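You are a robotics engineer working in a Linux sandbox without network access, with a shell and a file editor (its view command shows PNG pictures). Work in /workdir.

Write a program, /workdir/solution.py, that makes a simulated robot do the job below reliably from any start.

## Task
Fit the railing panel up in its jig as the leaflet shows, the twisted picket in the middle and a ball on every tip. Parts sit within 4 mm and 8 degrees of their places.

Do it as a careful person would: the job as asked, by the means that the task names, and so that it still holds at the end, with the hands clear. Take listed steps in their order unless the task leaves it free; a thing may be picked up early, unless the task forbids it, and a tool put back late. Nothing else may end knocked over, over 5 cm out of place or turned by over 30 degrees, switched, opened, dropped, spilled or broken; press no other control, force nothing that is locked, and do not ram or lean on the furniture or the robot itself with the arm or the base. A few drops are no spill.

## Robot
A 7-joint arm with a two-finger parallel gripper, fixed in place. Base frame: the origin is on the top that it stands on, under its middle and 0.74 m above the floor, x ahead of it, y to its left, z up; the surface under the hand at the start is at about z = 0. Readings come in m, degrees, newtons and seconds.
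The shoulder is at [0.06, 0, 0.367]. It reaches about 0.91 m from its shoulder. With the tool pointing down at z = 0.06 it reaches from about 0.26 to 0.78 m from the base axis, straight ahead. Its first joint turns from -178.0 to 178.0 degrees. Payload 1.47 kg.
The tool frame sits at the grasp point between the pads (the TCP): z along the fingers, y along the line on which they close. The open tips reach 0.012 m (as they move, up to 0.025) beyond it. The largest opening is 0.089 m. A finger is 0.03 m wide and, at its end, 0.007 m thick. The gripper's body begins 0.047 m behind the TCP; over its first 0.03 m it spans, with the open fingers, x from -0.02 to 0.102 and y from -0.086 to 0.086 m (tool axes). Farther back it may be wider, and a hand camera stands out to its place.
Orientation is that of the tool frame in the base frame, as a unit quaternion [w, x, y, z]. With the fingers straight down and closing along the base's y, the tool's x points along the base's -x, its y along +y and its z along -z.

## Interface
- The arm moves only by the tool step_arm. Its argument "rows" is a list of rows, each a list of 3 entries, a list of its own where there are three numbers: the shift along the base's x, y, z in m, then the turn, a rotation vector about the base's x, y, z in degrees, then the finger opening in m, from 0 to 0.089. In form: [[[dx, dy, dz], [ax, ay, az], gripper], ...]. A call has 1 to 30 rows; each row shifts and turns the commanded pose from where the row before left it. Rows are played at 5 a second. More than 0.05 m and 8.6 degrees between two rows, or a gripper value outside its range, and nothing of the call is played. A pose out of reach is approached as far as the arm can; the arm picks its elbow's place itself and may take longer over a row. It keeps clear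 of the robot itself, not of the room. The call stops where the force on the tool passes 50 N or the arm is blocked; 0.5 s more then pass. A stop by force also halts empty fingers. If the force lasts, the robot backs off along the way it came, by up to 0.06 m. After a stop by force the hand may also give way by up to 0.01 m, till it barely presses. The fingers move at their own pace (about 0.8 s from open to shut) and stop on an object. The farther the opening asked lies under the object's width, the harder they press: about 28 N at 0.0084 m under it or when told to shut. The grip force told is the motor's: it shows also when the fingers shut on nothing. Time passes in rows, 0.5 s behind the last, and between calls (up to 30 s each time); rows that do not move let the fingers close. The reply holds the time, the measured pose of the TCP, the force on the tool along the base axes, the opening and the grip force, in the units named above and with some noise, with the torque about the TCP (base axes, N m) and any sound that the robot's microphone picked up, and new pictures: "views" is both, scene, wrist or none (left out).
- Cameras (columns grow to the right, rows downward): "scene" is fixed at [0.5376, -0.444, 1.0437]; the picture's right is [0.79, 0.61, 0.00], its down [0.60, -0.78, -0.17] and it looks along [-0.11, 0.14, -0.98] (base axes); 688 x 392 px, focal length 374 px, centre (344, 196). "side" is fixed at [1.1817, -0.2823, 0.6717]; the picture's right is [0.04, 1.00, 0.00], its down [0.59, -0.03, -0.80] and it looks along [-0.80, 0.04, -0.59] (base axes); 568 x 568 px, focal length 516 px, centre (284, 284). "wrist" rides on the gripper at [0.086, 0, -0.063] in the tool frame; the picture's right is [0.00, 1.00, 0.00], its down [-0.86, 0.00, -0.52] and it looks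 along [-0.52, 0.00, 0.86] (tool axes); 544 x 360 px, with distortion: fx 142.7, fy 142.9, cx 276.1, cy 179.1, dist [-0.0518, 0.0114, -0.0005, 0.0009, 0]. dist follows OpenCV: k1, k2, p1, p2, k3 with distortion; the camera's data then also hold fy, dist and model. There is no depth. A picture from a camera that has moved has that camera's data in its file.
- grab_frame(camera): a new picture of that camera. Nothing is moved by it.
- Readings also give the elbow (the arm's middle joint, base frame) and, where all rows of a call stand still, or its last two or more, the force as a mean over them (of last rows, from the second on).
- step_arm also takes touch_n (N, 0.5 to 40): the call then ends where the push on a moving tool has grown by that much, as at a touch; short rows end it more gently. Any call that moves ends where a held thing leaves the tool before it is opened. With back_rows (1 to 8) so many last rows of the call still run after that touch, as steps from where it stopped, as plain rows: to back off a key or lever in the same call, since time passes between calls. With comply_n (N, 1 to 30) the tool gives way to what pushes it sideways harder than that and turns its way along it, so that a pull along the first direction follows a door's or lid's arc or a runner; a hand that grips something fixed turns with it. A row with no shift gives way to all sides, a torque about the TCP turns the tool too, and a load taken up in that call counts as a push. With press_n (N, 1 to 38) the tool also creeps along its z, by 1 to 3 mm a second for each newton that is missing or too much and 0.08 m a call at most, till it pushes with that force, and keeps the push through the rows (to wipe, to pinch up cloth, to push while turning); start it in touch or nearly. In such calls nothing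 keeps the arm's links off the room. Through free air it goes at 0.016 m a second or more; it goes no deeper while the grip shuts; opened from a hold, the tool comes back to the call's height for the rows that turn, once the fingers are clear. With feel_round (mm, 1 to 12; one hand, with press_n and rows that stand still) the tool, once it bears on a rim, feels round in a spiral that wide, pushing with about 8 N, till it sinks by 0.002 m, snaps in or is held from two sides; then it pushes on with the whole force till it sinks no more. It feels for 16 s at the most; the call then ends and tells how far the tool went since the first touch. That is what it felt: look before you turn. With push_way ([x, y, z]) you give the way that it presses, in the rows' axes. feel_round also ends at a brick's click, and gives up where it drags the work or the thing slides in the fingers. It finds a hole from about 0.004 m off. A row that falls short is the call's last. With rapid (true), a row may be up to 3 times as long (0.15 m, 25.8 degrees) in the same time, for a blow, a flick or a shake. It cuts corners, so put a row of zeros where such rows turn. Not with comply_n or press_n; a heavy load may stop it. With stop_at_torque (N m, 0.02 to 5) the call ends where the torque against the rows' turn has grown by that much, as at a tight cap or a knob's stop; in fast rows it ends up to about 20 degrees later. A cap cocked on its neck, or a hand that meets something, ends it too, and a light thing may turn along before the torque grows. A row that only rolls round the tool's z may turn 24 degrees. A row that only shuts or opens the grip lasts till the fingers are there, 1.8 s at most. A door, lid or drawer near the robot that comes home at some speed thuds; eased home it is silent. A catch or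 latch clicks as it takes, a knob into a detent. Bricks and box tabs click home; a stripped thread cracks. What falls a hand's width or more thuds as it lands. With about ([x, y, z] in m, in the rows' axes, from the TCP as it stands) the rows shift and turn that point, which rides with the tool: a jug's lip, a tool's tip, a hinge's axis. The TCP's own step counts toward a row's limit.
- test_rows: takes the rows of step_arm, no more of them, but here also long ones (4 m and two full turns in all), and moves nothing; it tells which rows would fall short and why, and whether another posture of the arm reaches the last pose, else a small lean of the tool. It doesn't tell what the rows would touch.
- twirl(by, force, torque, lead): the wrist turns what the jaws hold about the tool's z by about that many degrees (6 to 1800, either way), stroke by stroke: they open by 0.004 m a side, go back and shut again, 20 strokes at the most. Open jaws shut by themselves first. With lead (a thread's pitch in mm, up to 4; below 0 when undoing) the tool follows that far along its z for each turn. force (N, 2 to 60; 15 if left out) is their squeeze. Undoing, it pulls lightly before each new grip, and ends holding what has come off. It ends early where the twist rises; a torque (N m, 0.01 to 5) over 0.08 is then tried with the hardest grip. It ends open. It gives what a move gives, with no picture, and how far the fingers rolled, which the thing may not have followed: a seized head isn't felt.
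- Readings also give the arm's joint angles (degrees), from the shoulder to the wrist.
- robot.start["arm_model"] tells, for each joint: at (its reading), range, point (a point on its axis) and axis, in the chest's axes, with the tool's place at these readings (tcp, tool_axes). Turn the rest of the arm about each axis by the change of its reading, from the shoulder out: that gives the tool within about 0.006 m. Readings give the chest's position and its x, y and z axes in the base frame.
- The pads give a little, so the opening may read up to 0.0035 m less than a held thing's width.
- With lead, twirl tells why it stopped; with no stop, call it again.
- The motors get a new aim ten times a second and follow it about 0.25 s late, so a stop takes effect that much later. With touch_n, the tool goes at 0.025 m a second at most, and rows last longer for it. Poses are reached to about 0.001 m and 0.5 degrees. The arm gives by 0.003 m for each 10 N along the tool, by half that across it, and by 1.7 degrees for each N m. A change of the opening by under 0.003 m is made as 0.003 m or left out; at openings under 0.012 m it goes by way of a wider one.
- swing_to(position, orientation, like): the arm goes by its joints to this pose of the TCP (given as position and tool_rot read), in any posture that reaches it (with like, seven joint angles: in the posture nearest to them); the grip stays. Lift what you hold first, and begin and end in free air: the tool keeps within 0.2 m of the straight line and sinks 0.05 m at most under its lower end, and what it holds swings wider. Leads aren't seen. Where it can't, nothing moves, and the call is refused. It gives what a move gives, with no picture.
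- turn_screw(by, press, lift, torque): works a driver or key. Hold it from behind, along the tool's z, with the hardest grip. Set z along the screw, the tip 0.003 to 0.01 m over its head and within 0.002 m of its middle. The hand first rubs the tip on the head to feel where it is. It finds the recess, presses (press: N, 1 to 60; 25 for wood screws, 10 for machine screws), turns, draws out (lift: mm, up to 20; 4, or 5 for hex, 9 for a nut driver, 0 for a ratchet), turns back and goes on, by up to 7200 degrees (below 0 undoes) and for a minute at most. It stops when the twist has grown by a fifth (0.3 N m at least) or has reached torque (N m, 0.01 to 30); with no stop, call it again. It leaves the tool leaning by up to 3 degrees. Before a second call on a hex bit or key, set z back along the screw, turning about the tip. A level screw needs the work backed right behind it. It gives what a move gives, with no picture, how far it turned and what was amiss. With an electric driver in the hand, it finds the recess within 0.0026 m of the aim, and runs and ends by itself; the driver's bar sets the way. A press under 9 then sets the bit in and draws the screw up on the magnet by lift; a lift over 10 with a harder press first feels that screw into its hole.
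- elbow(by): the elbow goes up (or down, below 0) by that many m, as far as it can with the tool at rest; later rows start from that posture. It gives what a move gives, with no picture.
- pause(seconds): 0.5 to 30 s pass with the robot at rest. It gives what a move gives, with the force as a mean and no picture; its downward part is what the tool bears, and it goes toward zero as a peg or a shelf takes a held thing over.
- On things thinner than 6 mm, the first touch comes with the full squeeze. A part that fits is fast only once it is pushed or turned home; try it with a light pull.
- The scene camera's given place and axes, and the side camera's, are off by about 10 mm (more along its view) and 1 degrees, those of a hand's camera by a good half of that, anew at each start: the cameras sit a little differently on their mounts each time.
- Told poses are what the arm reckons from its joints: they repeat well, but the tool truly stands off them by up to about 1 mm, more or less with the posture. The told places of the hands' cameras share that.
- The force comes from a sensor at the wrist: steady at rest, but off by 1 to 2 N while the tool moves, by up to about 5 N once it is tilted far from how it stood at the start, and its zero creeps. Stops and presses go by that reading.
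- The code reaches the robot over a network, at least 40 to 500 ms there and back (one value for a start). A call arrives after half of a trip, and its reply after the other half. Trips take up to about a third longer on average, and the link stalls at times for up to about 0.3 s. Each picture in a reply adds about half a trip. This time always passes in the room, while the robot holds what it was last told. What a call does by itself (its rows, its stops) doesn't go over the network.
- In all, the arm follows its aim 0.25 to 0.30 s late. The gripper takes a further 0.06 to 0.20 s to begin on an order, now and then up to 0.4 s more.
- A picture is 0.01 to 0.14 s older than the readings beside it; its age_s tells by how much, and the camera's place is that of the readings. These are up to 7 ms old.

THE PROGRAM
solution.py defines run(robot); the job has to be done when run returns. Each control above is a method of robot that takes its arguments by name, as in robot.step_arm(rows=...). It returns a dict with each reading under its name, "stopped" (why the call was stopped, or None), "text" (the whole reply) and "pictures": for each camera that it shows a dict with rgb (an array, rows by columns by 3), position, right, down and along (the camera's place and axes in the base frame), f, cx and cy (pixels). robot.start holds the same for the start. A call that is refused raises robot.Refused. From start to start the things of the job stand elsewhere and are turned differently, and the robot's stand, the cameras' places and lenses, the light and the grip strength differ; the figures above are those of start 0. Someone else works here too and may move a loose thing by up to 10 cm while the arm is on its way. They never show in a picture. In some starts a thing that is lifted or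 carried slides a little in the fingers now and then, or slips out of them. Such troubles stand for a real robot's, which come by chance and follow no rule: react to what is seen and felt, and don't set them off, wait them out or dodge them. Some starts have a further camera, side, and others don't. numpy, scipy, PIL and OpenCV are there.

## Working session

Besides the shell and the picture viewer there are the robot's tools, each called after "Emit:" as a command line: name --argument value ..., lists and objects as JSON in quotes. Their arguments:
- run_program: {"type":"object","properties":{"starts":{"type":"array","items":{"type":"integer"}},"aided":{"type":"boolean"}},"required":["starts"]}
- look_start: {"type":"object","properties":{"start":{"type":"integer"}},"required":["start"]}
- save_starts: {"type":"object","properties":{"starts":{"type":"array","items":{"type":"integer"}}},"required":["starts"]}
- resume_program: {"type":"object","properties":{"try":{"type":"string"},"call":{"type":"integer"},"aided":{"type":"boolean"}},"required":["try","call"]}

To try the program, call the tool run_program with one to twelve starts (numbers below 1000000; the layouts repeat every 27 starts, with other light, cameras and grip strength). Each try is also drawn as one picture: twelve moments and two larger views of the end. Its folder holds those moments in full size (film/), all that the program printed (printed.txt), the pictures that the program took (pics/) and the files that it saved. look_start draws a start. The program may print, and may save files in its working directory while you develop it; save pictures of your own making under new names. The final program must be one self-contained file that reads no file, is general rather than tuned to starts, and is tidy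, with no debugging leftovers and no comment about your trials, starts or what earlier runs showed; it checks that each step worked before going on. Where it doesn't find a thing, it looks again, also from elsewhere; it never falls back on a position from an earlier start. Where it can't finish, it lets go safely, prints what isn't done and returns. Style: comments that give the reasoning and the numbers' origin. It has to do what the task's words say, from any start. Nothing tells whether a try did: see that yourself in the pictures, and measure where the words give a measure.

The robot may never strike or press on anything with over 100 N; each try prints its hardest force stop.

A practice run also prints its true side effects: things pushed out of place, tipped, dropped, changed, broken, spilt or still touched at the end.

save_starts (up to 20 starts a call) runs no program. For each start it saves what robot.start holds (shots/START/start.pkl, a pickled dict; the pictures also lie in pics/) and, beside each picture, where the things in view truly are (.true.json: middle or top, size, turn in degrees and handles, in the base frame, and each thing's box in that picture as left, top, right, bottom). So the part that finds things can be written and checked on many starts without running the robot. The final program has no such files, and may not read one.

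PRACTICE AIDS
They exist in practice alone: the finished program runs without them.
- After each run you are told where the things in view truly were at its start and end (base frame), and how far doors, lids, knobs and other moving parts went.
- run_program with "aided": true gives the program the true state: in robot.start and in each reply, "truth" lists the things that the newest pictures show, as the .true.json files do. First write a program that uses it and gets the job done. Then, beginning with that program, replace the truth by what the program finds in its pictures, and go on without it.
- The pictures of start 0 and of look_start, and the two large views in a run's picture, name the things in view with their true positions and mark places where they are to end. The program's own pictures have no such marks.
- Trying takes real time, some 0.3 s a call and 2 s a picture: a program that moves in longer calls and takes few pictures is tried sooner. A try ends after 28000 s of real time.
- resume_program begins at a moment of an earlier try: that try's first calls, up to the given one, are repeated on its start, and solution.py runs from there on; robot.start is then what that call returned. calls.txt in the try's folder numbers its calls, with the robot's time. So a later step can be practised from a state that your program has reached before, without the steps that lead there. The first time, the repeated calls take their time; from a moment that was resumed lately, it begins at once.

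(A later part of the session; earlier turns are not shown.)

```bash
cd /workdir; cat dev/src/35_find.py
```

```text
# --------------------------------------------------------------------------------------------
# Finding the loose parts
# --------------------------------------------------------------------------------------------

CELL = 2 * MM
# Scores that a true part exceeds and a stain, a shadow or another part does not.
LEAST_SCORE = {TUBE: 0.5, FLAT: 0.5, POST: 0.5, PLAIN: 0.43, TWISTED: 0.43, SHOE: 0.75, LARGE: 0.72, SMALL: 0.75}


def smooth(image, inside):
    """The mean of a map over the cells whose offsets (u, v) in m satisfy `inside`."""
    line = np.arange(-90, 91) * CELL
    kernel = inside(*np.meshgrid(line, line)).astype(np.float32)
    rows, columns = (np.abs(k - 90).max() for k in np.nonzero(kernel))
    kernel = kernel[90 - rows:91 + rows, 90 - columns:91 + columns]
    return cv2.filter2D(image, -1, kernel / kernel.sum())


def ring(image, inner, outer):
    return smooth(image, lambda u, v: (np.hypot(u, v) >= inner) & (np.hypot(u, v) <= outer))


def stripe(image, direction, along, across):
    """The mean over the cells within those ranges, either way, along and across a heading."""
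    def inside(u, v):
        c, s = np.cos(np.radians(direction)), np.sin(np.radians(direction))
        x, y = np.abs(c * u + s * v), np.abs(c * v - s * u)
        return (along[0] <= x) & (x <= along[1]) & (across[0] <= y) & (y <= across[1])
    return smooth(image, inside)


def distance_to(mask):
    """For each cell, how far it is to the nearest cell of the mask, in m."""
    return np.minimum(cv2.distanceTransform((~mask).astype(np.uint8), cv2.DIST_L2, 5) * CELL, 1)


def peaks(score, least, apart, most):
    """Cells of the highest scores that lie that far apart, the best first."""
    score, found = score.copy(), []
    while len(found) < most and score.max() > least:
        row, column = np.unravel_index(np.argmax(score), score.shape)
        found.append((row, column))
        cv2.circle(score, (int(column), int(row)), int(apart / CELL), 0, -1)
    return found


def fill(views, thing):
    """How much more of a ball's colour lies 7 mm within its outline than 5 mm outside it."""
    # The collar of a standing ball mirrors the wood and is left out.
    kind, found = Kind("ball", thing.kind.colour, 0, thing.kind.solids[:1 if thing.upright else 2]), []
    for view in views:
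        _, uv, normals = silhouette(view, kind, view.camera.inv() @ thing.pose)
        if len(uv):
            mm = normals * MM * view.data["f"] / np.linalg.norm(view.camera.p - thing.middle)
            inner, outer = (sample(view.colours[kind.colour], (uv + k * mm)[None])[0] for k in (-7, 5))
            found.extend(inner - outer)
    # A true fit reaches 0.95 standing, but only 0.8 with the collar.
    return np.mean(found or [0]) / (0.95 if thing.upright else 0.8)


def refit(views, thing, others=(), reaches=(6, 4, 3, 2, 1.5, 1.5)):
    """A loose part fitted to views, moving only in the ways that its posture allows."""
    kind, on_end, pivot = thing.kind, thing.on_end, Pose(thing.middle, turn(EZ, heading(thing.axis)))
    if kind in FITTINGS:
        spread = [5, 5, 0.5, 0, 0, 0] if on_end else [5, 5, 0.5, 0, 5 * (kind is SHOE), 25]
        thing = refine(views, thing, spread, reaches, pivot, others)
        if kind is LARGE:  # Its rim mirrors the wood, which may leave little of an outline.
            thing.score = max(0.3 * thing.score + 0.7 * fill(views, thing), 0.9 * thing.score)
        return thing
    if on_end:
        return refine(views, thing, [4, 4, 1, 0.3, 0.3, 0], reaches, None, others)
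    # What lies flat on the table stays there; only a thing that lies on something may slope or roll.
    free = thing.points[:, 2].min() > 1e-4 or np.abs(thing.pose.R[2]).max() < 0.9999
    thing = refine(views, thing, [8, 4, 2 * free, 1.5 * (free and kind in RAILS), 2 * free, 3], reaches, pivot, others)
    thing.score *= thing.points[:, 2].min() > -0.003
    return thing


def fit_small(views, kind, spot, others):
    """A shoe or ball near that spot, in whichever way it rests."""
    guesses = [resting(kind, spot, R) for R in rests(kind)]
    guesses += [resting(kind, spot + 0.007 * way, np.eye(3)) for way in (EX, -EX, EY, -EY)]
    # A fallen posture has more freedom to fit, so it has to win by a margin.
    return max((refit(views, guess, others, (4, 3, 2, 1.5, 1.5)) for guess in guesses),
               key=lambda thing: thing.score + 0.06 * thing.upright)


def fit_long(views, kind, middle, axis, others):
    """A rail or a fallen bar: flat on the table under that line, along it or, a rail, rolled."""
    foot, level = middle * [1, 1, 0], unit(axis * [1, 1, 0])
    guesses = [laid_along(kind, foot, level), laid_along(kind, middle, axis)]
    guesses += [Thing(kind, guesses[0].pose.moved(JIG_TOP * EZ))]
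    if kind in RAILS:
        guesses += [laid_along(kind, foot, level, roll) for roll in (-37, 37, 90)]
    found = [refit(views, guess, others) for guess in guesses]
    # The plain posture has the least freedom to fit, so the others have to win by a margin.
    return max(found, key=lambda thing: thing.score + 0.08 * (thing is found[0]))


def fit_closely(view, thing, others):
    """A thing that is roughly known, fitted to one close view."""
    if thing.kind in RAILS:  # One edge may be up on something, which does not show from afar.
        found = [refit([view], laid_along(thing.kind, thing.middle, thing.axis, roll), others)
                 for roll in (0, -18, 18, -37, 37, 90)]
        return max(found, key=lambda rail: rail.score + holes_match([view], rail) + 0.1 * (rail is found[0]))
    # A wide search may catch a neighbour's stronger edge, so it has to fit clearly better.
    near, wide = refit([view], thing, others, (2, 1.5, 1.5)), refit([view], thing, others)
    return wide if wide.score > near.score + 0.2 else near


def other_posture(view, thing, others):
    """The best fit, on the same sight line, of a shoe or ball that rests in another way."""
    ray, foot = thing.middle - view.camera.p, Pose(thing.middle).at(thing.points[:, 2].min()).p
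    axes = [R for R in rests(thing.kind) if R[:, 2] @ thing.axis < 0.5]
    rises = [resting(thing.kind, foot, R).middle[2] - thing.middle[2] for R in axes]
    guesses = [resting(thing.kind, foot + ray * [1, 1, 0] * rise / ray[2], R) for R, rise in zip(axes, rises)]
    return max((refit([view], guess, others, (4, 3, 2, 1.5, 1.5)) for guess in guesses), key=lambda seen: seen.score)


def holes_match(views, rail):
    """A rail that was pushed along its length still fits its outline, but not its holes."""
    holes = Kind("holes", rail.kind.colour, 0, rail.kind.solids[1:])
    return refine(views, Thing(holes, rail.pose), [1, 1, 0, 0, 0, 0], (2, 1.5)).score


def is_in_place(view, thing, others):
    """Whether a view shows a part of the panel where it belongs."""
    if thing.kind is SHOE:  # Its outline is lost against the tube, but its flange is only 0.5 to 0.7 as bright.
        flange, tube = (sample(view.contrast[..., 0], view.project(thing.pose(
            [list(product((-x, x), (-0.004, 0, 0.004), [z]))]))).mean() for x, z in ((0.0115, 0.01), (0.023, 0)))
        return flange < 0.82 * tube
    lean = 0.7 * (thing.kind in BARS)  # A bar leans a little until the rail is on.
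    seen = refine([view], thing, [1.5, 1.5, 1, lean, lean, 0], (3, 2, 1.5), others=others)
    # An empty place scores up to 0.25.
    return seen.score > 0.38 and np.linalg.norm(seen.middle - thing.middle) < (0.007 if lean else 0.0035)


def perched(views, thing, others):
    """A fitting, or the flat rail, that sits on top of the tips and has not gone down; or None."""
    if thing.kind not in (*FITTINGS, FLAT):
        return None
    guesses = [Thing(thing.kind, thing.pose.at(TIP + height)) for height in (-0.007, -0.002, 0.003)]
    seen = max((refine(views, guess, [2, 2, 2, 3, 3, 0], others=others) for guess in guesses),
               key=lambda found: found.score)
    return seen if seen.score > 0.45 else None


def select(found, wanted, known):
    """The best of the found things within reach, at most wanted[kind] of each and no two in one place."""
    chosen = []
    for thing in sorted(found, key=lambda thing: -thing.score):
        if (thing.score > LEAST_SCORE[thing.kind] and np.hypot(*thing.middle[:2]) < 0.9
                and sum(alike(other.kind) is alike(thing.kind) for other in chosen) < wanted[alike(thing.kind)]
                and not any(other.meets(thing.middle) for other in known + chosen)):
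            chosen.append(thing)
    return chosen


class Survey:
    """The table as several views agree on it, on a grid in the jig's frame.

    A place at the right height looks the same from everywhere; at a wrong height the views differ.
    """

    CORNER, FAR_CORNER = np.array([-0.44, -0.34]), np.array([0.58, 0.46])  # all that is in reach

    def __init__(self, views, jig):
        self.views, self.jig = views, jig
        u, v = np.meshgrid(*(np.arange(*ends, CELL) for ends in zip(self.CORNER, self.FAR_CORNER)))
        self.grid = jig(np.dstack([u, v, 0 * u]))
        wood, seen = self.layers("wood", 0)
        self.bare = (wood * seen).max(0)

    def cells(self, points):
        """The column and row of the cell under each point."""
        cells = np.round((self.jig.inv()(points)[..., :2] - self.CORNER) / CELL).astype(np.int32)
        return np.clip(cells, 0, np.array(self.bare.shape[::-1], np.int32) - 1)

    def under(self, maps, points):
        """The values of a map, or of a stack of maps, under the points."""
        columns, rows = np.moveaxis(self.cells(points), -1, 0)
        return maps[..., rows, columns]

    def heights(self, things):
        """A map of how high those things rise."""
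        heights = np.zeros_like(self.bare)
        parts = [thing.pose(points) for thing in things for points in SURFACES[thing.kind.name]]
        for points in sorted(parts, key=lambda points: points[:, 2].max()):
            cv2.fillConvexPoly(heights, cv2.convexHull(self.cells(points)), points[:, 2].max())
        return heights

    def clutter(self, things):
        """A map of how high all else may rise: what is not bare wood, the higher the wider it is."""
        # Shadows and outlines reach 12 mm round a known thing.
        other = (self.bare < 0.5) & (distance_to(self.heights(things) > 0) > 0.012)
        across = self.jig.inv()(self.grid)[..., 1]
        # To the jig's right the table ends, and nothing stands there.
        heights = np.minimum(1.5 * distance_to(~other), np.where(across < -0.2, 0.02, 0.27))
        # To its left the leaflet's easel rises by 2 in 1 to 0.27 m, and its sides are sheer.
        # Parts of the print look like wood, so it is known by being mostly something else.
        wide = distance_to(ring(other.astype(np.float32), 0, 0.04) > 0.8) < 0.03
        depth = np.cumsum(wide & (across > 0.08), 0) * CELL
        easel = cv2.dilate(np.minimum(2 * depth + 0.02, 0.27) * wide * (depth > 0), np.ones((1, 41)))
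        return np.maximum(heights * (heights > 0.005), easel)

    def layers(self, colour, z, others=()):
        """For each view, that colour at that height over each cell, and whether the view shows it."""
        places = [view.project(self.grid + z * EZ) for view in self.views]
        others = [other for other in others if other.kind is not JIG]
        return (np.array([sample(view.colours[colour], uv) for view, uv in zip(self.views, places)]),
                np.array([sample(view.clear_of(others), uv) for view, uv in zip(self.views, places)]))

    def agreed(self, colour, z, others):
        values, seen = self.layers(colour, z, others)
        return (values * seen).sum(0) / np.maximum(seen.sum(0), 1.5)

    def nearest_views(self, point):
        showing = [view for view in self.views if view.shows(point)]
        return sorted(showing, key=lambda view: np.linalg.norm(view.camera.p - point))[:4]

    def still_there(self, thing, things):
        """A thing that was found before, with a score that is 0 if it has gone."""
        others = [other for other in things if other is not thing and other.kind is not JIG]
        seen = refit(self.nearest_views(thing.middle), thing, others, (2, 1.5, 1.5))
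        # Having been there counts for it.
        thing.score = (seen.score + 0.08) * (np.linalg.norm(seen.middle - thing.middle) < 0.004)
        return thing

    def fittings(self, kind, others):
        """Shoes or balls: spots of their colour and size that hide the wood and have it round them."""
        radius = kind.width / 2
        layers = [self.agreed(kind.colour, z, others) for z in (max(kind.solids[0].middle[2], 0.018), radius)]
        spot = np.maximum(*(ring(layer, 0, 0.7 * radius) - 1.5 * ring(layer, radius + 0.008, radius + 0.016)
                            for layer in layers))
        known = self.heights(others)
        around = ring(np.maximum(self.bare, known > 0), radius + 0.006, radius + 0.014)
        score = spot * (1 - 0.5 * ring(self.bare, 0, 0.006)) * ramp(around, 0.1, 0.7) * (known < 0.01)
        # The jig is searched apart, or its white lettering would crowd out a silver ball on the table.
        cells = peaks(score * (known == 0), 0.25, 0.028, 5) + peaks(score * (known > 0), 0.25, 0.028, 3)
        spots = [self.grid[cell] + known[cell] * EZ for cell in cells]
        others = [other for other in others if other.kind is not JIG]
        return [fit_small(self.nearest_views(spot), kind, spot, others) for spot in spots
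                if len(self.nearest_views(spot)) > 1]

    def long_parts(self, kinds, others):
        """Rails or fallen bars: stripes of their colour, unlike what lies beside and beyond them.

        One end may rest on the jig, the tube or the rack, so the stripe is sought at several heights.
        """
        length, half = max(kinds[0].solids[0].half), min(kind.width for kind in kinds) / 2
        levels = np.arange(0.01, 0.06, 0.008)
        layers = np.array([self.agreed(kinds[0].colour, z, others) for z in levels])
        lines = []
        for colour in (layers[0], layers.max(0) ** 2):
            scores = [stripe(colour, direction, (0, length), (0, 0.8 * half))
                      - 0.5 * stripe(colour, direction, (0, length), (half + 0.008, half + 0.014))
                      - 0.3 * stripe(colour, direction, (length + 0.004, length + 0.02), (0, half))
                      for direction in range(0, 180, 3)]
            direction, most = 3 * np.argmax(scores, 0) + heading(self.jig.R[:, 0]), len(lines) + 3
            for cell in peaks(np.max(scores, 0), 0.35, 0.02, 40):
                offsets = [turn(EZ, -along) @ (self.grid[cell] - middle) for middle, along in lines[most - 3:]]
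                if len(lines) < most and all(abs(u) > length or abs(v) > 0.022 for u, v, _ in offsets):
                    lines.append((self.grid[cell], direction[cell]))
        found, known, others = [], self.heights(others), [other for other in others if other.kind is not JIG]
        for middle, along in lines:
            axis = turn(EZ, along) @ EX
            section = self.under(layers, middle + np.linspace(-0.9, 0.9, 40)[:, None] * length * axis)
            slopes = [np.linspace(*ends, 40).round().astype(int) for ends in product(range(len(levels)), repeat=2)]
            z = levels[max(slopes, key=lambda slope: section[slope, range(40)].sum())]
            middle, axis = middle + z.mean() * EZ, unit(1.8 * length * axis + (z[-1] - z[0]) * EZ)
            if len(self.nearest_views(middle)) > 1:
                found += [fit_long(self.nearest_views(middle), kind, middle, axis, others) for kind in kinds]
        for thing in found:  # It cannot lie within something else.
            thing.score *= np.mean(thing.line(15)[:, 2] > self.under(known, thing.line(15)) + 0.001)
        return found

    def standing_bars(self, middle, others):
        """Bars in a rack round `middle`: spots with iron over them at every height, in every view that shows it."""
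        layers = [self.layers("iron", z) for z in np.arange(0.05, 0.18, 0.02)]
        iron, seen = np.array(layers).transpose(1, 0, 2, 3, 4)
        each = ((iron * seen).sum(0) + 0.7) / (seen.sum(0) + 1)
        score = (each.min(0) + each.mean(0)) / 2
        score = (ring(score, 0, 0.004) - ring(score, 0.016, 0.024)) * (self.heights(others) == 0)
        score *= (seen.min(1).sum(0) > 1.5) & (np.linalg.norm(self.grid - middle, axis=2) < 0.2)
        poses = [Pose(self.grid[cell] + 0.096 * EZ, self.jig.R) for cell in peaks(score, 0.17, 0.025, 8)]
        # The two sorts of picket look too alike from afar; the jaws tell them apart.
        return [refit(self.views, Thing(kind, pose), [Thing(POST, other) for other in poses if other is not pose])
                for pose in poses for kind in (POST, PLAIN)]
```

```bash
cd /workdir; cat dev/src/38_room.py
```

```text
# --------------------------------------------------------------------------------------------
# Keeping clear
# --------------------------------------------------------------------------------------------

# Spheres along the forearm: how far back from the wrist, and how far it bows out to the right there.
FOREARM = ((0, -0.01), (0, 0.02), (0.05, 0), (0.05, 0.04), (0.1, 0.02), (0.1, 0.065), (0.15, 0.065), (0.2, 0.05),
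           (0.25, 0.02), (0.3, 0))
RAKE = 0.07  # how far a hemmed-in thing is drawn out: the hand's half width


@lru_cache(maxsize=None)
def hand_spheres(opening):
    """The hand as spheres in the tool's frame: x, y, z, radius, and the room to leave round each.

    The sizes are the data sheet's; the fingers' linkage draws in as they shut.
    """
    inner, tip = opening / 2, tip_reach(opening)
    spheres = []
    for side in (-1, 1):
        spheres += [(x, side * (inner + r), tip - back, r, 0.004) for x in (-0.01, 0, 0.01)
                    for back, r in ((0.005, 0.004), (0.015, 0.005), (0.027, 0.006))]
        spheres += [(0, side * (inner + 0.008), tip - 0.045, 0.014, 0.008),
                    (0, side * (0.7 * inner + 0.035), -0.066, 0.02, 0.01)]
    spheres += [(x, y, -0.063, 0.017, 0.01) for x in (0.03, 0.06, 0.086) for y in (-0.015, 0.015)]
    spheres += [(0.06, 0, -0.11, 0.03, 0.01)] + [(0, 0, z, 0.043, 0.015) for z in (-0.11, -0.15, -0.19, -0.23, -0.27)]
    return np.array(spheres)


class Room:
    """The free space over the table."""

    LEVELS = np.arange(0.005, 0.275, 0.005)

    def __init__(self, arm, survey, heights):
        self.arm, self.survey = arm, survey
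        # For each level, how far it is across the table to something that rises so high.
        self.across = np.array([distance_to(heights > level - 0.003) for level in self.LEVELS])

    def clearance(self, points):
        over = np.maximum(points[..., 2, None] - self.LEVELS, 0)
        return np.hypot(np.moveaxis(self.survey.under(self.across, points), 0, -1), over).min(-1)

    def ease(self, postures, opening, held=None):
        """For each posture of the arm: 1 or more with room to spare, 0 at a touch, -9 out of reach."""
        joints, axes, tcp, tool = self.arm.chain(postures)
        spheres = np.array([hand_spheres(width) for width in np.broadcast_to(opening, len(tcp)).round(3)])
        if held:
            spheres = np.hstack([spheres, [[(*point, 0.002, 0.01) for point in held.points[::3]]] * len(tcp)])
        forearm = np.stack([joints[:, 4] - back * axes[:, 4] - bow * axes[:, 5] for back, bow in FOREARM], 1)
        centres = np.hstack([tcp[:, None] + spheres[..., :3] @ tool.transpose(0, 2, 1), forearm])
        radii, margins = np.vstack([spheres[0, :, 3:], [(0.044, 0.02)] * len(FOREARM)]).T
        # Finger tips and the held part may come down to the table; nothing else may.
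        above = np.where(radii > 0.01, centres[..., 2], np.inf)
        leeway = self.arm.leeway(postures)
        return np.min([
            ((np.minimum(self.clearance(centres), above) - radii) / margins).min(1),
            np.where(leeway > 0, leeway / 7, -9),
            # A wall stands 0.5 m to the jig's left, and a pole 0.2 m behind the shoulder.
            (0.43 - self.survey.jig.inv()(centres)[..., 1].max(1)) / 0.03,
            (np.sum((joints[:, 3] - joints[:, 1]) * np.cross(axes[:, 1], EZ), 1) + 0.14) / 0.04], 0)

    def ease_along(self, paths, opening):
        """The least ease on each of some short paths of the tool, which have equally many poses."""
        postures, ease = None, np.inf
        for poses in zip(*paths):
            postures = self.arm.postures(poses, postures)
            ease = np.minimum(ease, self.ease(postures, opening))
        return ease

    def route(self, goal, held):
        """Up, across and down, no higher than needed, since a part that slips falls that far.

        Returns the two upper corners and the posture at the second.
        """
        arm, routes, last = self.arm, [], self.arm.postures([goal])[0]
        for z in np.arange(max(arm.aim.p[2], goal.p[2]), max(arm.aim.p[2], 0.38) + 0.001, 0.02):
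            first, second = arm.drawn_in(arm.aim.at(z), arm.angles), arm.drawn_in(goal.at(z), last)
            up = arm.postures(between(arm.aim, first, 0.01, 6), arm.angles)
            down = arm.postures(between(second, goal, 0.01, 6), last)
            ease = self.ease(np.vstack([up, np.linspace(up[-1], down[0], 60), down]), arm.opening, held)
            # The two ends are given; the route has to be no worse than they are.
            routes.append((ease.min() - min(ease[0], ease[-1], 1), first, second, down[0]))
            if routes[-1][0] > -0.05:
                break
        return max(routes, key=lambda route: route[0])[1:]

    def ways_to_rake(self, thing):
        """Directions in which a long thing can be drawn towards open table, the most promising first."""
        line, along = thing.line(15), unit(thing.axis * [1, 1, 0])

        def merit(way):
            blocked = np.mean(self.clearance(np.array([line + k * RAKE * way for k in (0.3, 0.65, 1)])) < 0.001)
            return np.minimum(self.clearance((line + RAKE * way) * [1, 1, 0]), 0.08).mean() - 0.3 * blocked

        ways = [turn(EZ, angle) @ along for angle in range(0, 360, 90)]
        return sorted((way for way in ways if merit(way) > merit(0 * way) + 0.005), key=merit, reverse=True)


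def top_grip(thing, R, gap=0.0015):
    """The tool's pose to take a thing with those tool axes, the finger tips that far over its underside.

    A leaning hand takes it towards the low edge of the pads, which are 30 mm wide.
    """
    points = thing.points
    underside = points[np.linalg.norm((points - thing.middle)[:, :2], axis=1) < 0.03, 2].min()
    pose = Pose(thing.middle + 0.009 * R[2, 0] * R[:, 0], R)
    if thing.kind in FITTINGS and abs(thing.axis @ R[:, 1]) > 0.8:  # end to end
        across = (points - thing.middle) @ R[:, 1]
        pose = pose.moved((across.min() + across.max()) / 2 * R[:, 1])
    lowest = pose([[x, 0, tip_reach(thing.kind.width)] for x in (-0.015, 0.015)])[:, 2].min()
    return pose.moved(R[:, 2] * max(underside + gap - lowest, 0) / R[2, 2])


def grips(thing):
    """Ways to take a thing from above, as (cost, tool pose). Cheap: no lean, camera facing the base."""
    leans, on_end = (0, 8, 16, 22, 28, 35, 42), thing.on_end
    if thing.kind in BARS and on_end:
        # By the upper 50 mm, the camera facing along the jig, clear of the rack's other bars.
        return [(lean, Pose(thing.pose([0, 0, 0.066]), hand(heading(thing.pose.R[:, 0]), lean))) for lean in leans]
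    shifts = [0] if thing.kind in FITTINGS else [0, -0.03, 0.03]
    # What is thick enough can be taken with one finger over the jig.
    gaps = [0.0015] if thing.kind in (FLAT, PLAIN, TWISTED) else [0.0015, JIG_TOP + 0.0025]
    offsets = [0]
    if thing.kind in FITTINGS:  # One that has fallen may be taken end to end, and a sphere askew.
        offsets = range(0, 180, 15) if on_end else [0, 90] if thing.kind is SHOE else [0, 90, -15, 15, -30, 30]
    options = []
    for offset, side, lean, shift, gap in product(offsets, (0, 180), leans + (-20,), shifts, gaps):
        yaw = offset + side + heading(thing.middle if on_end else thing.axis)
        facing = abs(wrap(yaw - heading(thing.middle) - 180))
        cost = abs(lean) + 0.1 * facing + 1000 * (abs(shift) + gap - gaps[0]) + 0.3 * abs(offset) * (not on_end)
        if facing < 160 or not on_end:
            options.append((cost, top_grip(thing, hand(yaw, lean), gap).moved(shift * thing.axis)))
    return options


def rakes(thing, way):
    """Where to set the shut fingers down to draw a long thing that way: behind it, or else on top of it."""
    points, options = thing.points - thing.middle, []
    half_height = np.max(points @ np.cross(thing.axis, unit(np.cross(EZ, thing.axis))))
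    behind = [0, np.max(points @ way) + 0.004] if abs(way @ thing.axis) < 0.5 else [0]
    for shift, back, yaw, lean in product((0, -0.04, 0.04, -0.07, 0.07), behind, range(0, 360, 90), (0, -20, 20, 35, 50)):
        R = hand(heading(way) + yaw, lean)
        # The corner of the tips that is lowest, or else foremost.
        corner = min((R @ [x, y, tip_reach(0)] for x in (-0.015, 0.015) for y in (-0.007, 0.007)),
                     key=lambda corner: corner @ (EZ - 0.01 * way))
        spot = thing.middle + shift * thing.axis + half_height * EZ - back * way
        options.append((0.5 * abs(lean) + 400 * abs(shift) + 25 * (not back), Pose(spot - corner, R)))
    return options


def slanted_grips(thing):
    """Ways to take a fallen thing so that it can be turned on end.

    The quarter turn is split as 55 and -35 degrees of lean: more of either meets the table.
    """
    axis = thing.pose.R[:, 2]
    if axis[2] < -0.8:  # a shoe on its head
        return [(0.1 * abs(offset), top_grip(thing, hand(heading(thing.middle) + 180 + offset, 50)))
                for offset in range(-120, 121, 30)]
    if thing.kind in BARS:  # either end may become the top
        return [(0, top_grip(thing, hand(heading(end * axis), 55)).moved(0.068 * end * axis)) for end in (-1, 1)]
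    return [(0, top_grip(thing, hand(heading(axis), 55)))]


def way_out(thing, pose):
    """The tool's path as it lifts a thing that it took at that pose.

    A bar that is taken by one end would swing in the pads: it is reared with its foot on the table.
    """
    if thing.kind not in BARS or pose.R[2, 2] < -0.65:
        return [pose, pose.moved(0.04 * retreat(thing, pose))]
    up = thing.axis * np.sign(thing.axis @ (pose.p - thing.middle))
    foot = thing.middle - 0.09 * up
    turns = [turn(unit(np.cross(up, EZ)), angle) for angle in np.linspace(0, np.degrees(np.arccos(up[2])), 10)]
    path = [Pose(pose.p, R @ pose.R).at((foot + R @ (pose.p - foot))[2]) for R in turns]
    return path + [path[-1].moved(0.04 * EZ)]


def grip_width(thing, R):
    """How wide a thing is between the jaws of a tool with those axes."""
    if thing.kind in RAILS or abs(thing.axis @ R[:, 1]) > 0.8:
        return np.ptp(thing.points @ R[:, 1])
    return thing.kind.width


def open_width(thing, R):
    """Room to spare on each side: 6 mm beside the rails, which may lie close, and 8 mm or more elsewhere."""
    return grip_width(thing, R) + (0.012 if thing.kind in RAILS else 0.02 if thing.kind in BARS else 0.016)


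def retreat(thing, pose):
    """The way back from a grip: along the fingers, but straight up from the rack."""
    return EZ if thing.kind in BARS and thing.upright else -pose.R[:, 2]


def squared(held):
    """A thing in the tool's frame once the jaws have centred it and squared it to the pads."""
    kind, R = held.kind, held.pose.R
    # Friction holds a rail that is rolled by over 13 degrees as it is, and so a fitting taken end to end.
    if abs(R[1, 2]) < (0.22 if kind in RAILS else 0.8):
        z = unit(R[:, 2] * [1, 0, 1])
        R = np.column_stack([np.cross(EY, z), EY, z])
    pose = Pose(held.middle - R @ kind.solids[0].middle, R)
    across = Thing(kind, pose).points[:, 1]
    return Thing(kind, pose.moved(-(across.min() + across.max()) / 2 * EY))


def upright_lean(held):
    """The lean of the hand that brings the held thing upright."""
    x, _, z = hand(0) @ held.pose.R[:, 2]
    return -np.degrees(np.arctan2(x, z))


def can_stand(held):
    """The hand can lean from -39 to 47 degrees; a shoe is squat, and drops on its foot from 40 degrees off."""
    return abs(held.pose.R[1, 2]) < 0.2 and (-55 if held.kind is SHOE else -39) < upright_lean(held) < 47


def can_fit(held):
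    """A fitting is turned on its tip, which a hand that leans far cannot do between its neighbours."""
    return can_stand(held) and (held.kind not in FITTINGS or -8 < upright_lean(held) < 25)


def setting_axes(held):
    """Tool axes at yaw 0 for setting the held thing down: on end if the hand can lean that far."""
    if held.kind in RAILS:  # On its narrow side the tube tips over from 34 degrees on.
        x, _, z = hand(0) @ held.axis
        return hand(0, np.degrees(np.arctan(z / x))) @ turn(EX, 40 if abs(held.pose.R[1, 2]) > 0.8 else 0)
    if abs(held.pose.R[1, 2]) > 0.8:
        return hand(0)
    lean = upright_lean(held)
    if not can_stand(held):
        lean -= np.sign(lean) * (80 if held.kind is LARGE else 90)
    # A shoe is so low that the camera would meet the table at more than -15 degrees.
    return hand(0, max(lean, -15) if held.kind is SHOE else lean)


def tumbled(thing):
    """A thing as it comes to rest once it is let go: a rail falls flat, and a shoe on its foot or its side."""
    kind, spot, axis = thing.kind, thing.middle * [1, 1, 0], thing.axis
    if kind in RAILS:
        return resting(kind, spot, turn(EZ, heading(axis)))
    if kind is not SHOE:
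        return thing
    if axis[2] > 0.7:  # It pivots on the edge of its flange.
        return resting(kind, spot - 0.015 * axis * [1, 1, 0], np.eye(3))
    return resting(kind, spot, lying(kind, heading(-axis)))
```

```bash
cd /workdir; sed -n 1,290p dev/src/40_job.py
```

```text
# --------------------------------------------------------------------------------------------
# The job
# --------------------------------------------------------------------------------------------

# The leaflet's steps: a part and its hole, counted from the middle and away from the robot.
# Large balls come before their small neighbours stand in the way of the fingers.
STEPS = ((TUBE, 0), (POST, 2), (POST, -2), (PLAIN, -1), (TWISTED, 0), (PLAIN, 1), (SHOE, 1), (SHOE, -1),
         (FLAT, 0), (LARGE, -2), (LARGE, 2), (SMALL, -1), (SMALL, 0), (SMALL, 1))
FITTED_AT = {TUBE: 0.018, FLAT: 0.172, SHOE: TUBE_TOP, LARGE: FLAT_TOP, SMALL: FLAT_TOP,
             **dict.fromkeys(BARS, 0.098)}

# Where to look from: the TCP along, across and over the jig's middle, then yaw and lean.
FIRST_LOOK = (-0.03, 0, 0.28, 180, 20)
JIG_LOOKS = ((0, -0.055, 0.09, 270), (0.06, 0, 0.08, 180), (0, 0.055, 0.09, 90), (-0.06, 0, 0.08, 0))
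TABLE_LOOKS = ((0, -0.04, 0.28, 180, 20), (0.17, 0.08, 0.28, 180, 25), (0.17, -0.12, 0.28, 180, 25),
               (0.24, 0.06, 0.28, 90, 20), (-0.04, 0.02, 0.28, 90, 20))
RACK_LOOKS = ((-0.2, -0.03, 0.26, 180), (-0.2, -0.06, 0.26, 135), (-0.19, -0.03, 0.26, 0))
PLACE_LOOKS = ((0, 0.27, 90), (0.04, 0.28, 90), (-0.07, 0.25, 90, -15))  # level with a hole
# Each look round is shifted against the one before, so that what was hidden shows.
LOOK_SHIFTS = ((0, 0, 0), (0.04, -0.04, 0.02), (-0.02, 0.03, 0))

# Spots to try, in steps along and across the jig, when a part does not go in where it was aimed.
PECKS = ((0, 0), (1, 0), (-1, 0), (0, 1), (0, -1), (2, 0), (-2, 0))


class Job:
    def __init__(self, robot):
        self.robot, self.arm = robot, Arm(robot)
        self.eye = Eye(self.arm.pose, robot.start["pictures"]["wrist"])
        self.jig = self.jig_views = self.survey = self.clutter = self.first_clutter = None
        self.fitted, self.loose = set(), []  # steps that are done; things still to be fitted
        self.held = None  # the thing in the jaws, with its pose in the tool's frame
        self.way_back = []  # that thing's poses on its way back to where it was taken
        self.laid = None  # the thing that was last set down
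        self.under_way = None  # the step that has been begun and is not yet seen to be done
        self.failures = []  # things, and grips on them, that came to nothing
        self.look_shifts = cycle(LOOK_SHIFTS)

    @property
    def open_steps(self):
        return [step for step in STEPS if step not in self.fitted]

    def in_panel(self, kind, hole):
        return Thing(kind, self.jig @ Pose([PITCH * hole, 0, FITTED_AT[kind]]))

    def panel(self, steps):
        return [Thing(JIG, self.jig), *(self.in_panel(*step) for step in steps)]

    def room(self, without=None, steps=None):
        """The free space with those steps done; by default, as things stand."""
        things = self.panel(steps or self.fitted) + [thing for thing in self.loose if thing is not without]
        return Room(self.arm, self.survey, np.maximum(self.clutter, self.survey.heights(things)))

    def over_jig(self, u, v, z, yaw, lean=0):
        return self.jig @ Pose([u, v, z], hand(yaw, lean))

    # ---- Looking ---------------------------------------------------------------------------

    def view(self):
        return View(self.eye, self.arm.reply["pictures"]["wrist"], self.arm.pose.p, self.arm.width)

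    def look(self, *goals):
        self.arm.travel(*goals, rest=2, views="wrist")
        return self.view()

    def look_from(self, places, shift=(0, 0, 0)):
        """Views from places over the jig, with nothing in the way between them."""
        views = []
        for place in places:
            self.arm.swing(self.over_jig(*place).moved(shift))
            views.append(self.look())
        return views

    def find_jig(self):
        """Look where the fixed cameras show a blue plate, then all round; calibrate on the plate."""
        fixed = [Picture(picture) for name, picture in self.robot.start["pictures"].items() if name != "wrist"]
        hints = sorted((plate for picture in fixed for plate in blue_plates(picture)), key=lambda plate: plate[0])
        spots = [pose.p for misfit, pose in hints if misfit < 0.15]
        spots += [turn(EZ, heading(self.arm.pose.p) + angle) @ [0.45, 0, 0] for angle in (0, 40, -40, 80, -80)]
        self.arm.opening = 0.089  # Wide open, the fingers hide the least.
        for spot in spots:
            self.arm.rise(0.42)
            self.arm.swing(Pose(spot, hand(heading(spot) + 180)).at(0.4), stride=360)
            plates = blue_plates(self.look())
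            if not plates or plates[0][0] > 0.1:
                continue
            self.jig = plates[0][1]
            views = self.jig_views = self.look_from([FIRST_LOOK])
            self.eye.wood = wood_colour(views[0], self.jig)
            self.jig = min(blue_plates(views[0]) + plates[:1], key=lambda plate: plate[0])[1]
            self.arm.swing(self.over_jig(*JIG_LOOKS[0]).at(0.2))
            views += self.look_from(JIG_LOOKS)
            self.jig, support = calibrate(views, self.jig)
            if support > 0.5:
                return
        raise Mishap("the jig was not found")

    def failures_on(self, thing):
        return sum(alike(failed.kind) is alike(thing.kind) and failed.distance(thing.middle) < 0.02
                   for failed, _ in self.failures)

    def look_round(self, credit=0.0):
        """Find all the parts that are not yet fitted, and what else is in the way.

        `credit` is added to the scores: what is accepted on credit is still checked from close by.
        """
        self.arm.opening = 0.089
        self.arm.rise(0.28)  # over all that stands on the table
        views = self.look_from(TABLE_LOOKS + RACK_LOOKS, self.jig.R @ next(self.look_shifts))
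        first = self.first_clutter is None
        if first:  # Views from afar settle the plate's direction best.
            self.jig = calibrate(self.jig_views + views[:len(TABLE_LOOKS)], self.jig)[0]
        survey = self.survey = Survey(views, self.jig)
        wanted = Counter(alike(kind) for kind, _ in self.open_steps)
        panel, before, self.loose = self.panel(self.fitted), self.loose, []

        def add(found):
            for thing in found:
                # What stood there from the start and was no part then is less likely to be one now.
                old = 0 if first else np.mean(survey.under(self.first_clutter, thing.points) > 0)
                thing.score += credit - 0.03 * self.failures_on(thing) - 0.15 * old
            chosen = select(found, wanted, self.loose + panel[1:])
            wanted.subtract(alike(thing.kind) for thing in chosen)
            self.loose += chosen

        add([survey.still_there(thing, panel + before) for thing in before])
        if wanted[POST] + wanted[PLAIN]:
            add(Survey(views[-4:], self.jig).standing_bars(self.jig([-0.26, 0, 0]), panel + self.loose))
        for kinds in (RAILS, BARS):
            kinds = [kind for kind in kinds if wanted[alike(kind)]]
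            if kinds:
                add(survey.long_parts(kinds, panel + self.loose))
        add([thing for kind in FITTINGS if wanted[kind] for thing in survey.fittings(kind, panel + self.loose)])
        self.clutter = survey.clutter(panel + self.loose)
        if first:
            self.first_clutter = self.clutter

    def inspect(self, step):
        """Look at a step's place and note whether its part is in. Returns the part if it is perched there."""
        (kind, hole), thing, views = step, self.in_panel(*step), []
        others = [bar for bar in self.panel(self.fitted - {step}) if bar.kind in BARS and kind not in RAILS
                  and not bar.meets(thing.pose.at(0.1).p)]
        self.arm.opening = 0.06
        self.fitted.add(step)
        for place in PLACE_LOOKS:
            self.cruise(self.over_jig(PITCH * hole, *place))
            views.append(self.look())
            if is_in_place(views[-1], thing, others):
                return None
        self.fitted.discard(step)
        return perched(views, thing, others)

    def find(self, kind):
        """A loose part of that kind. Of the pickets, the one nearest the base, as the rest hem it in."""
        for credit in (None, 0, 0.08, 0.16):
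            if credit is not None:
                self.look_round(credit)
            found = [thing for thing in self.loose if alike(thing.kind) is alike(kind)]
            if found:
                return self.laid if self.laid in found else min(found, key=lambda thing: np.hypot(*thing.middle[:2]))
        return None

    # ---- Taking and leaving ----------------------------------------------------------------

    def cruise(self, goal):
        first, second, posture = self.room().route(goal, self.held)
        self.arm.travel(first)
        self.arm.swing(second, posture)
        if np.linalg.norm(second.p - goal.p) > MM:
            self.arm.travel(goal)

    def rank(self, thing, options, room, way=None):
        """Grips, or rakes that go that way, with their costs, the cheapest first. A touch costs 100."""
        costs, poses = zip(*options)
        paths = [[pose.moved(back * retreat(thing, pose)) for back in (0.12, 0.06)]
                 + (way_out(thing, pose)[::3] if way is None else [pose, pose.moved(RAKE * way)]) for pose in poses]
        openings = [open_width(thing, pose.R) if way is None else 0 for pose in poses]
        costs = costs + 100 * np.maximum(1 - room.ease_along(paths, openings), 0)
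        for _, failed in self.failures:  # The fingers come down in the same place when the hand is turned round.
            costs += [40 * (np.linalg.norm(pose.p - failed.p) < 0.02
                            and np.abs(np.diag(pose.R.T @ failed.R)[1:]).min() > 0.9) for pose in poses]
        return sorted(zip(costs, poses), key=lambda option: option[0])

    def choose_grip(self, thing):
        """A slanted grip for a fallen thing if there is room for one, or else one from above, with its cost.

        A bar is first laid out by its middle, where the jaws can tell whether it is twisted.
        """
        room = self.room(without=thing)
        if not thing.upright and (thing.kind in FITTINGS or thing.kind in BARS and thing is self.laid):
            cost, pose = self.rank(thing, slanted_grips(thing), room)[0]
            if cost < 30:
                return cost, pose
        cost, pose = self.rank(thing, grips(thing), room)[0]
        return (cost, pose) if cost < 200 else (np.inf, None)

    def track(self, view, thing, pose, whole=True):
        """Check in a close view that the thing is still there, and correct the tool's pose to suit."""
        others = [other for other in self.loose if other.distance(thing.middle) < 0.1]
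        seen = fit_closely(view, thing, others)
        if whole and thing.kind in FITTINGS:
            # The true posture fits better by over 0.23, and a wrong one by 0.12 at the most.
            rival = other_posture(view, seen, others)
            if rival.score > max(seen.score + 0.18, LEAST_SCORE[thing.kind]):
                self.loose.append(rival)
                self.failures.pop()
                raise Misjudged(f"the {thing.kind.name} rests otherwise than it seemed")
        # Between the fingers a silver ball scores as little as 0.3; bare table scores under 0.1.
        if (seen.score < 0.22 or np.linalg.norm(seen.middle - thing.middle) > 0.012
                or thing.kind in RAILS and seen.upright and holes_match([view], seen) < 0.35):
            raise Mishap(f"the {thing.kind.name} is not where it was")
        if thing.kind in BARS and thing.upright:  # Seen end on, it is placed worse than from afar.
            return thing, pose
        spin = turn(EZ, 0 if thing.on_end else heading(seen.axis) - heading(thing.axis))
        return seen, top_grip(seen, spin @ pose.R).moved(spin @ (pose.p - top_grip(thing, pose.R).p))

    def approach(self, thing, pose):
        """Go to 40 mm short of a pose at a thing, looking on the way, since someone may move it."""
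        self.failures.append((thing, pose))
        self.cruise(pose.moved(0.12 * retreat(thing, pose)))
        self.loose.remove(thing)
        for distance in (0.12, 0.06):
            thing, pose = self.track(self.look(pose.moved(distance * retreat(thing, pose))), thing, pose)
        self.arm.settle(pose.moved(0.04 * retreat(thing, pose)))
        return thing, pose

    def rake(self, thing):
        """Draw a long thing out to where the jaws fit round it. Returns False if there is no way to."""
        arm, room = self.arm, self.room(without=thing)
        options = [(cost + 20 * i, pose, way) for i, way in enumerate(room.ways_to_rake(thing))
                   for cost, pose in self.rank(thing, rakes(thing, way), room, way)[:1] if cost < 130]
        if not options:
            return False
        _, pose, way = min(options, key=lambda option: option[0])
        arm.opening = 0.06  # Shut fingers would hide it.
        thing, pose = self.approach(thing, pose)
        arm.jaws(0)
        arm.feel(pose.p + 0.003 * EZ - arm.aim.p, 4, step=4 * MM) or arm.feel(-0.02 * EZ, 3)
        arm.go(arm.aim.moved(RAKE * way), step=4 * MM, press_n=7, push_way=[0, 0, -1])
        arm.aim = arm.pose
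        arm.travel(arm.aim.moved(0.05 * retreat(thing, pose)), step=0.015)
        self.look_round()
        return True

    def fetch(self, thing, pose):
        """Take a thing up with the tool at about that pose."""
        arm, known = self.arm, thing is self.laid
        arm.opening = open_width(thing, pose.R)
        thing, pose = self.approach(thing, pose)
        arm.feel(-0.04 * retreat(thing, pose), 5, step=4 * MM, rest=2, views="wrist")
        if np.linalg.norm(arm.pose.p - pose.p) > 0.005:
            raise Mishap(f"the fingers met something beside the {thing.kind.name}")
        if np.linalg.norm(self.track(self.view(), thing, pose, whole=False)[1].p - arm.pose.p) > 0.006:
            raise Mishap(f"the {thing.kind.name} is not between the fingers")
        # 8.4 mm under the width gives the full squeeze. A bar may slide on to its thinner end.
        arm.jaws(0 if thing.kind in BARS else grip_width(thing, pose.R) - 0.012)
        self.held, path = self.identify(thing, known), way_out(thing, arm.aim)
        self.way_back = [pose @ self.held.pose for pose in path[::-1]]
        self.failures = [(failed, grip) for failed, grip in self.failures if failed.distance(thing.middle) > 0.02]
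        arm.follow(path[1:-1])
        arm.travel(path[-1], step=0.012)
        self.check_hold()

    def identify(self, thing, known):
        """What the jaws hold, going by its width, with its pose in the tool's frame."""
        width, kind, grip = self.arm.width, thing.kind, self.arm.pose.inv() @ thing.pose
        if alike(kind) is PLAIN and not known:
            kind = TWISTED if width > 0.0135 else PLAIN
        if kind in BARS and grip.R[2, 2] > 0:  # The end nearer the hand becomes the top.
            grip = grip @ Pose(R=turn(EY, 180))
        held = squared(Thing(kind, grip))
        # A shoe may be caught by its neck, and the twisted picket by its plain end.
        short = grip_width(held, np.eye(3)) - width
        if not self.arm.holds or not -0.003 < short < {SHOE: 0.009, TWISTED: 0.005}.get(kind, 0.0035):
            raise Mishap(f"the jaws closed to {width / MM:.0f} mm, which is no {kind.name}")
        return held

    def check_hold(self):
        if not self.arm.holds:
            raise Mishap(f"the {self.held.kind.name} slipped out")

    def measure(self):
        """Update where the held thing sits. Between the pads it can sink, and swing about the jaws' line."""
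        view = self.look()
        self.check_hold()
        # A bar is seen nearly end on, which tells nothing of how far it has sunk.
        seen = refine_held(view, self.held, (1.5, 0.5, 0.5 if self.held.kind in BARS else 3, 0.3, 3, 0.5))
        if seen.score > 0.45:
```

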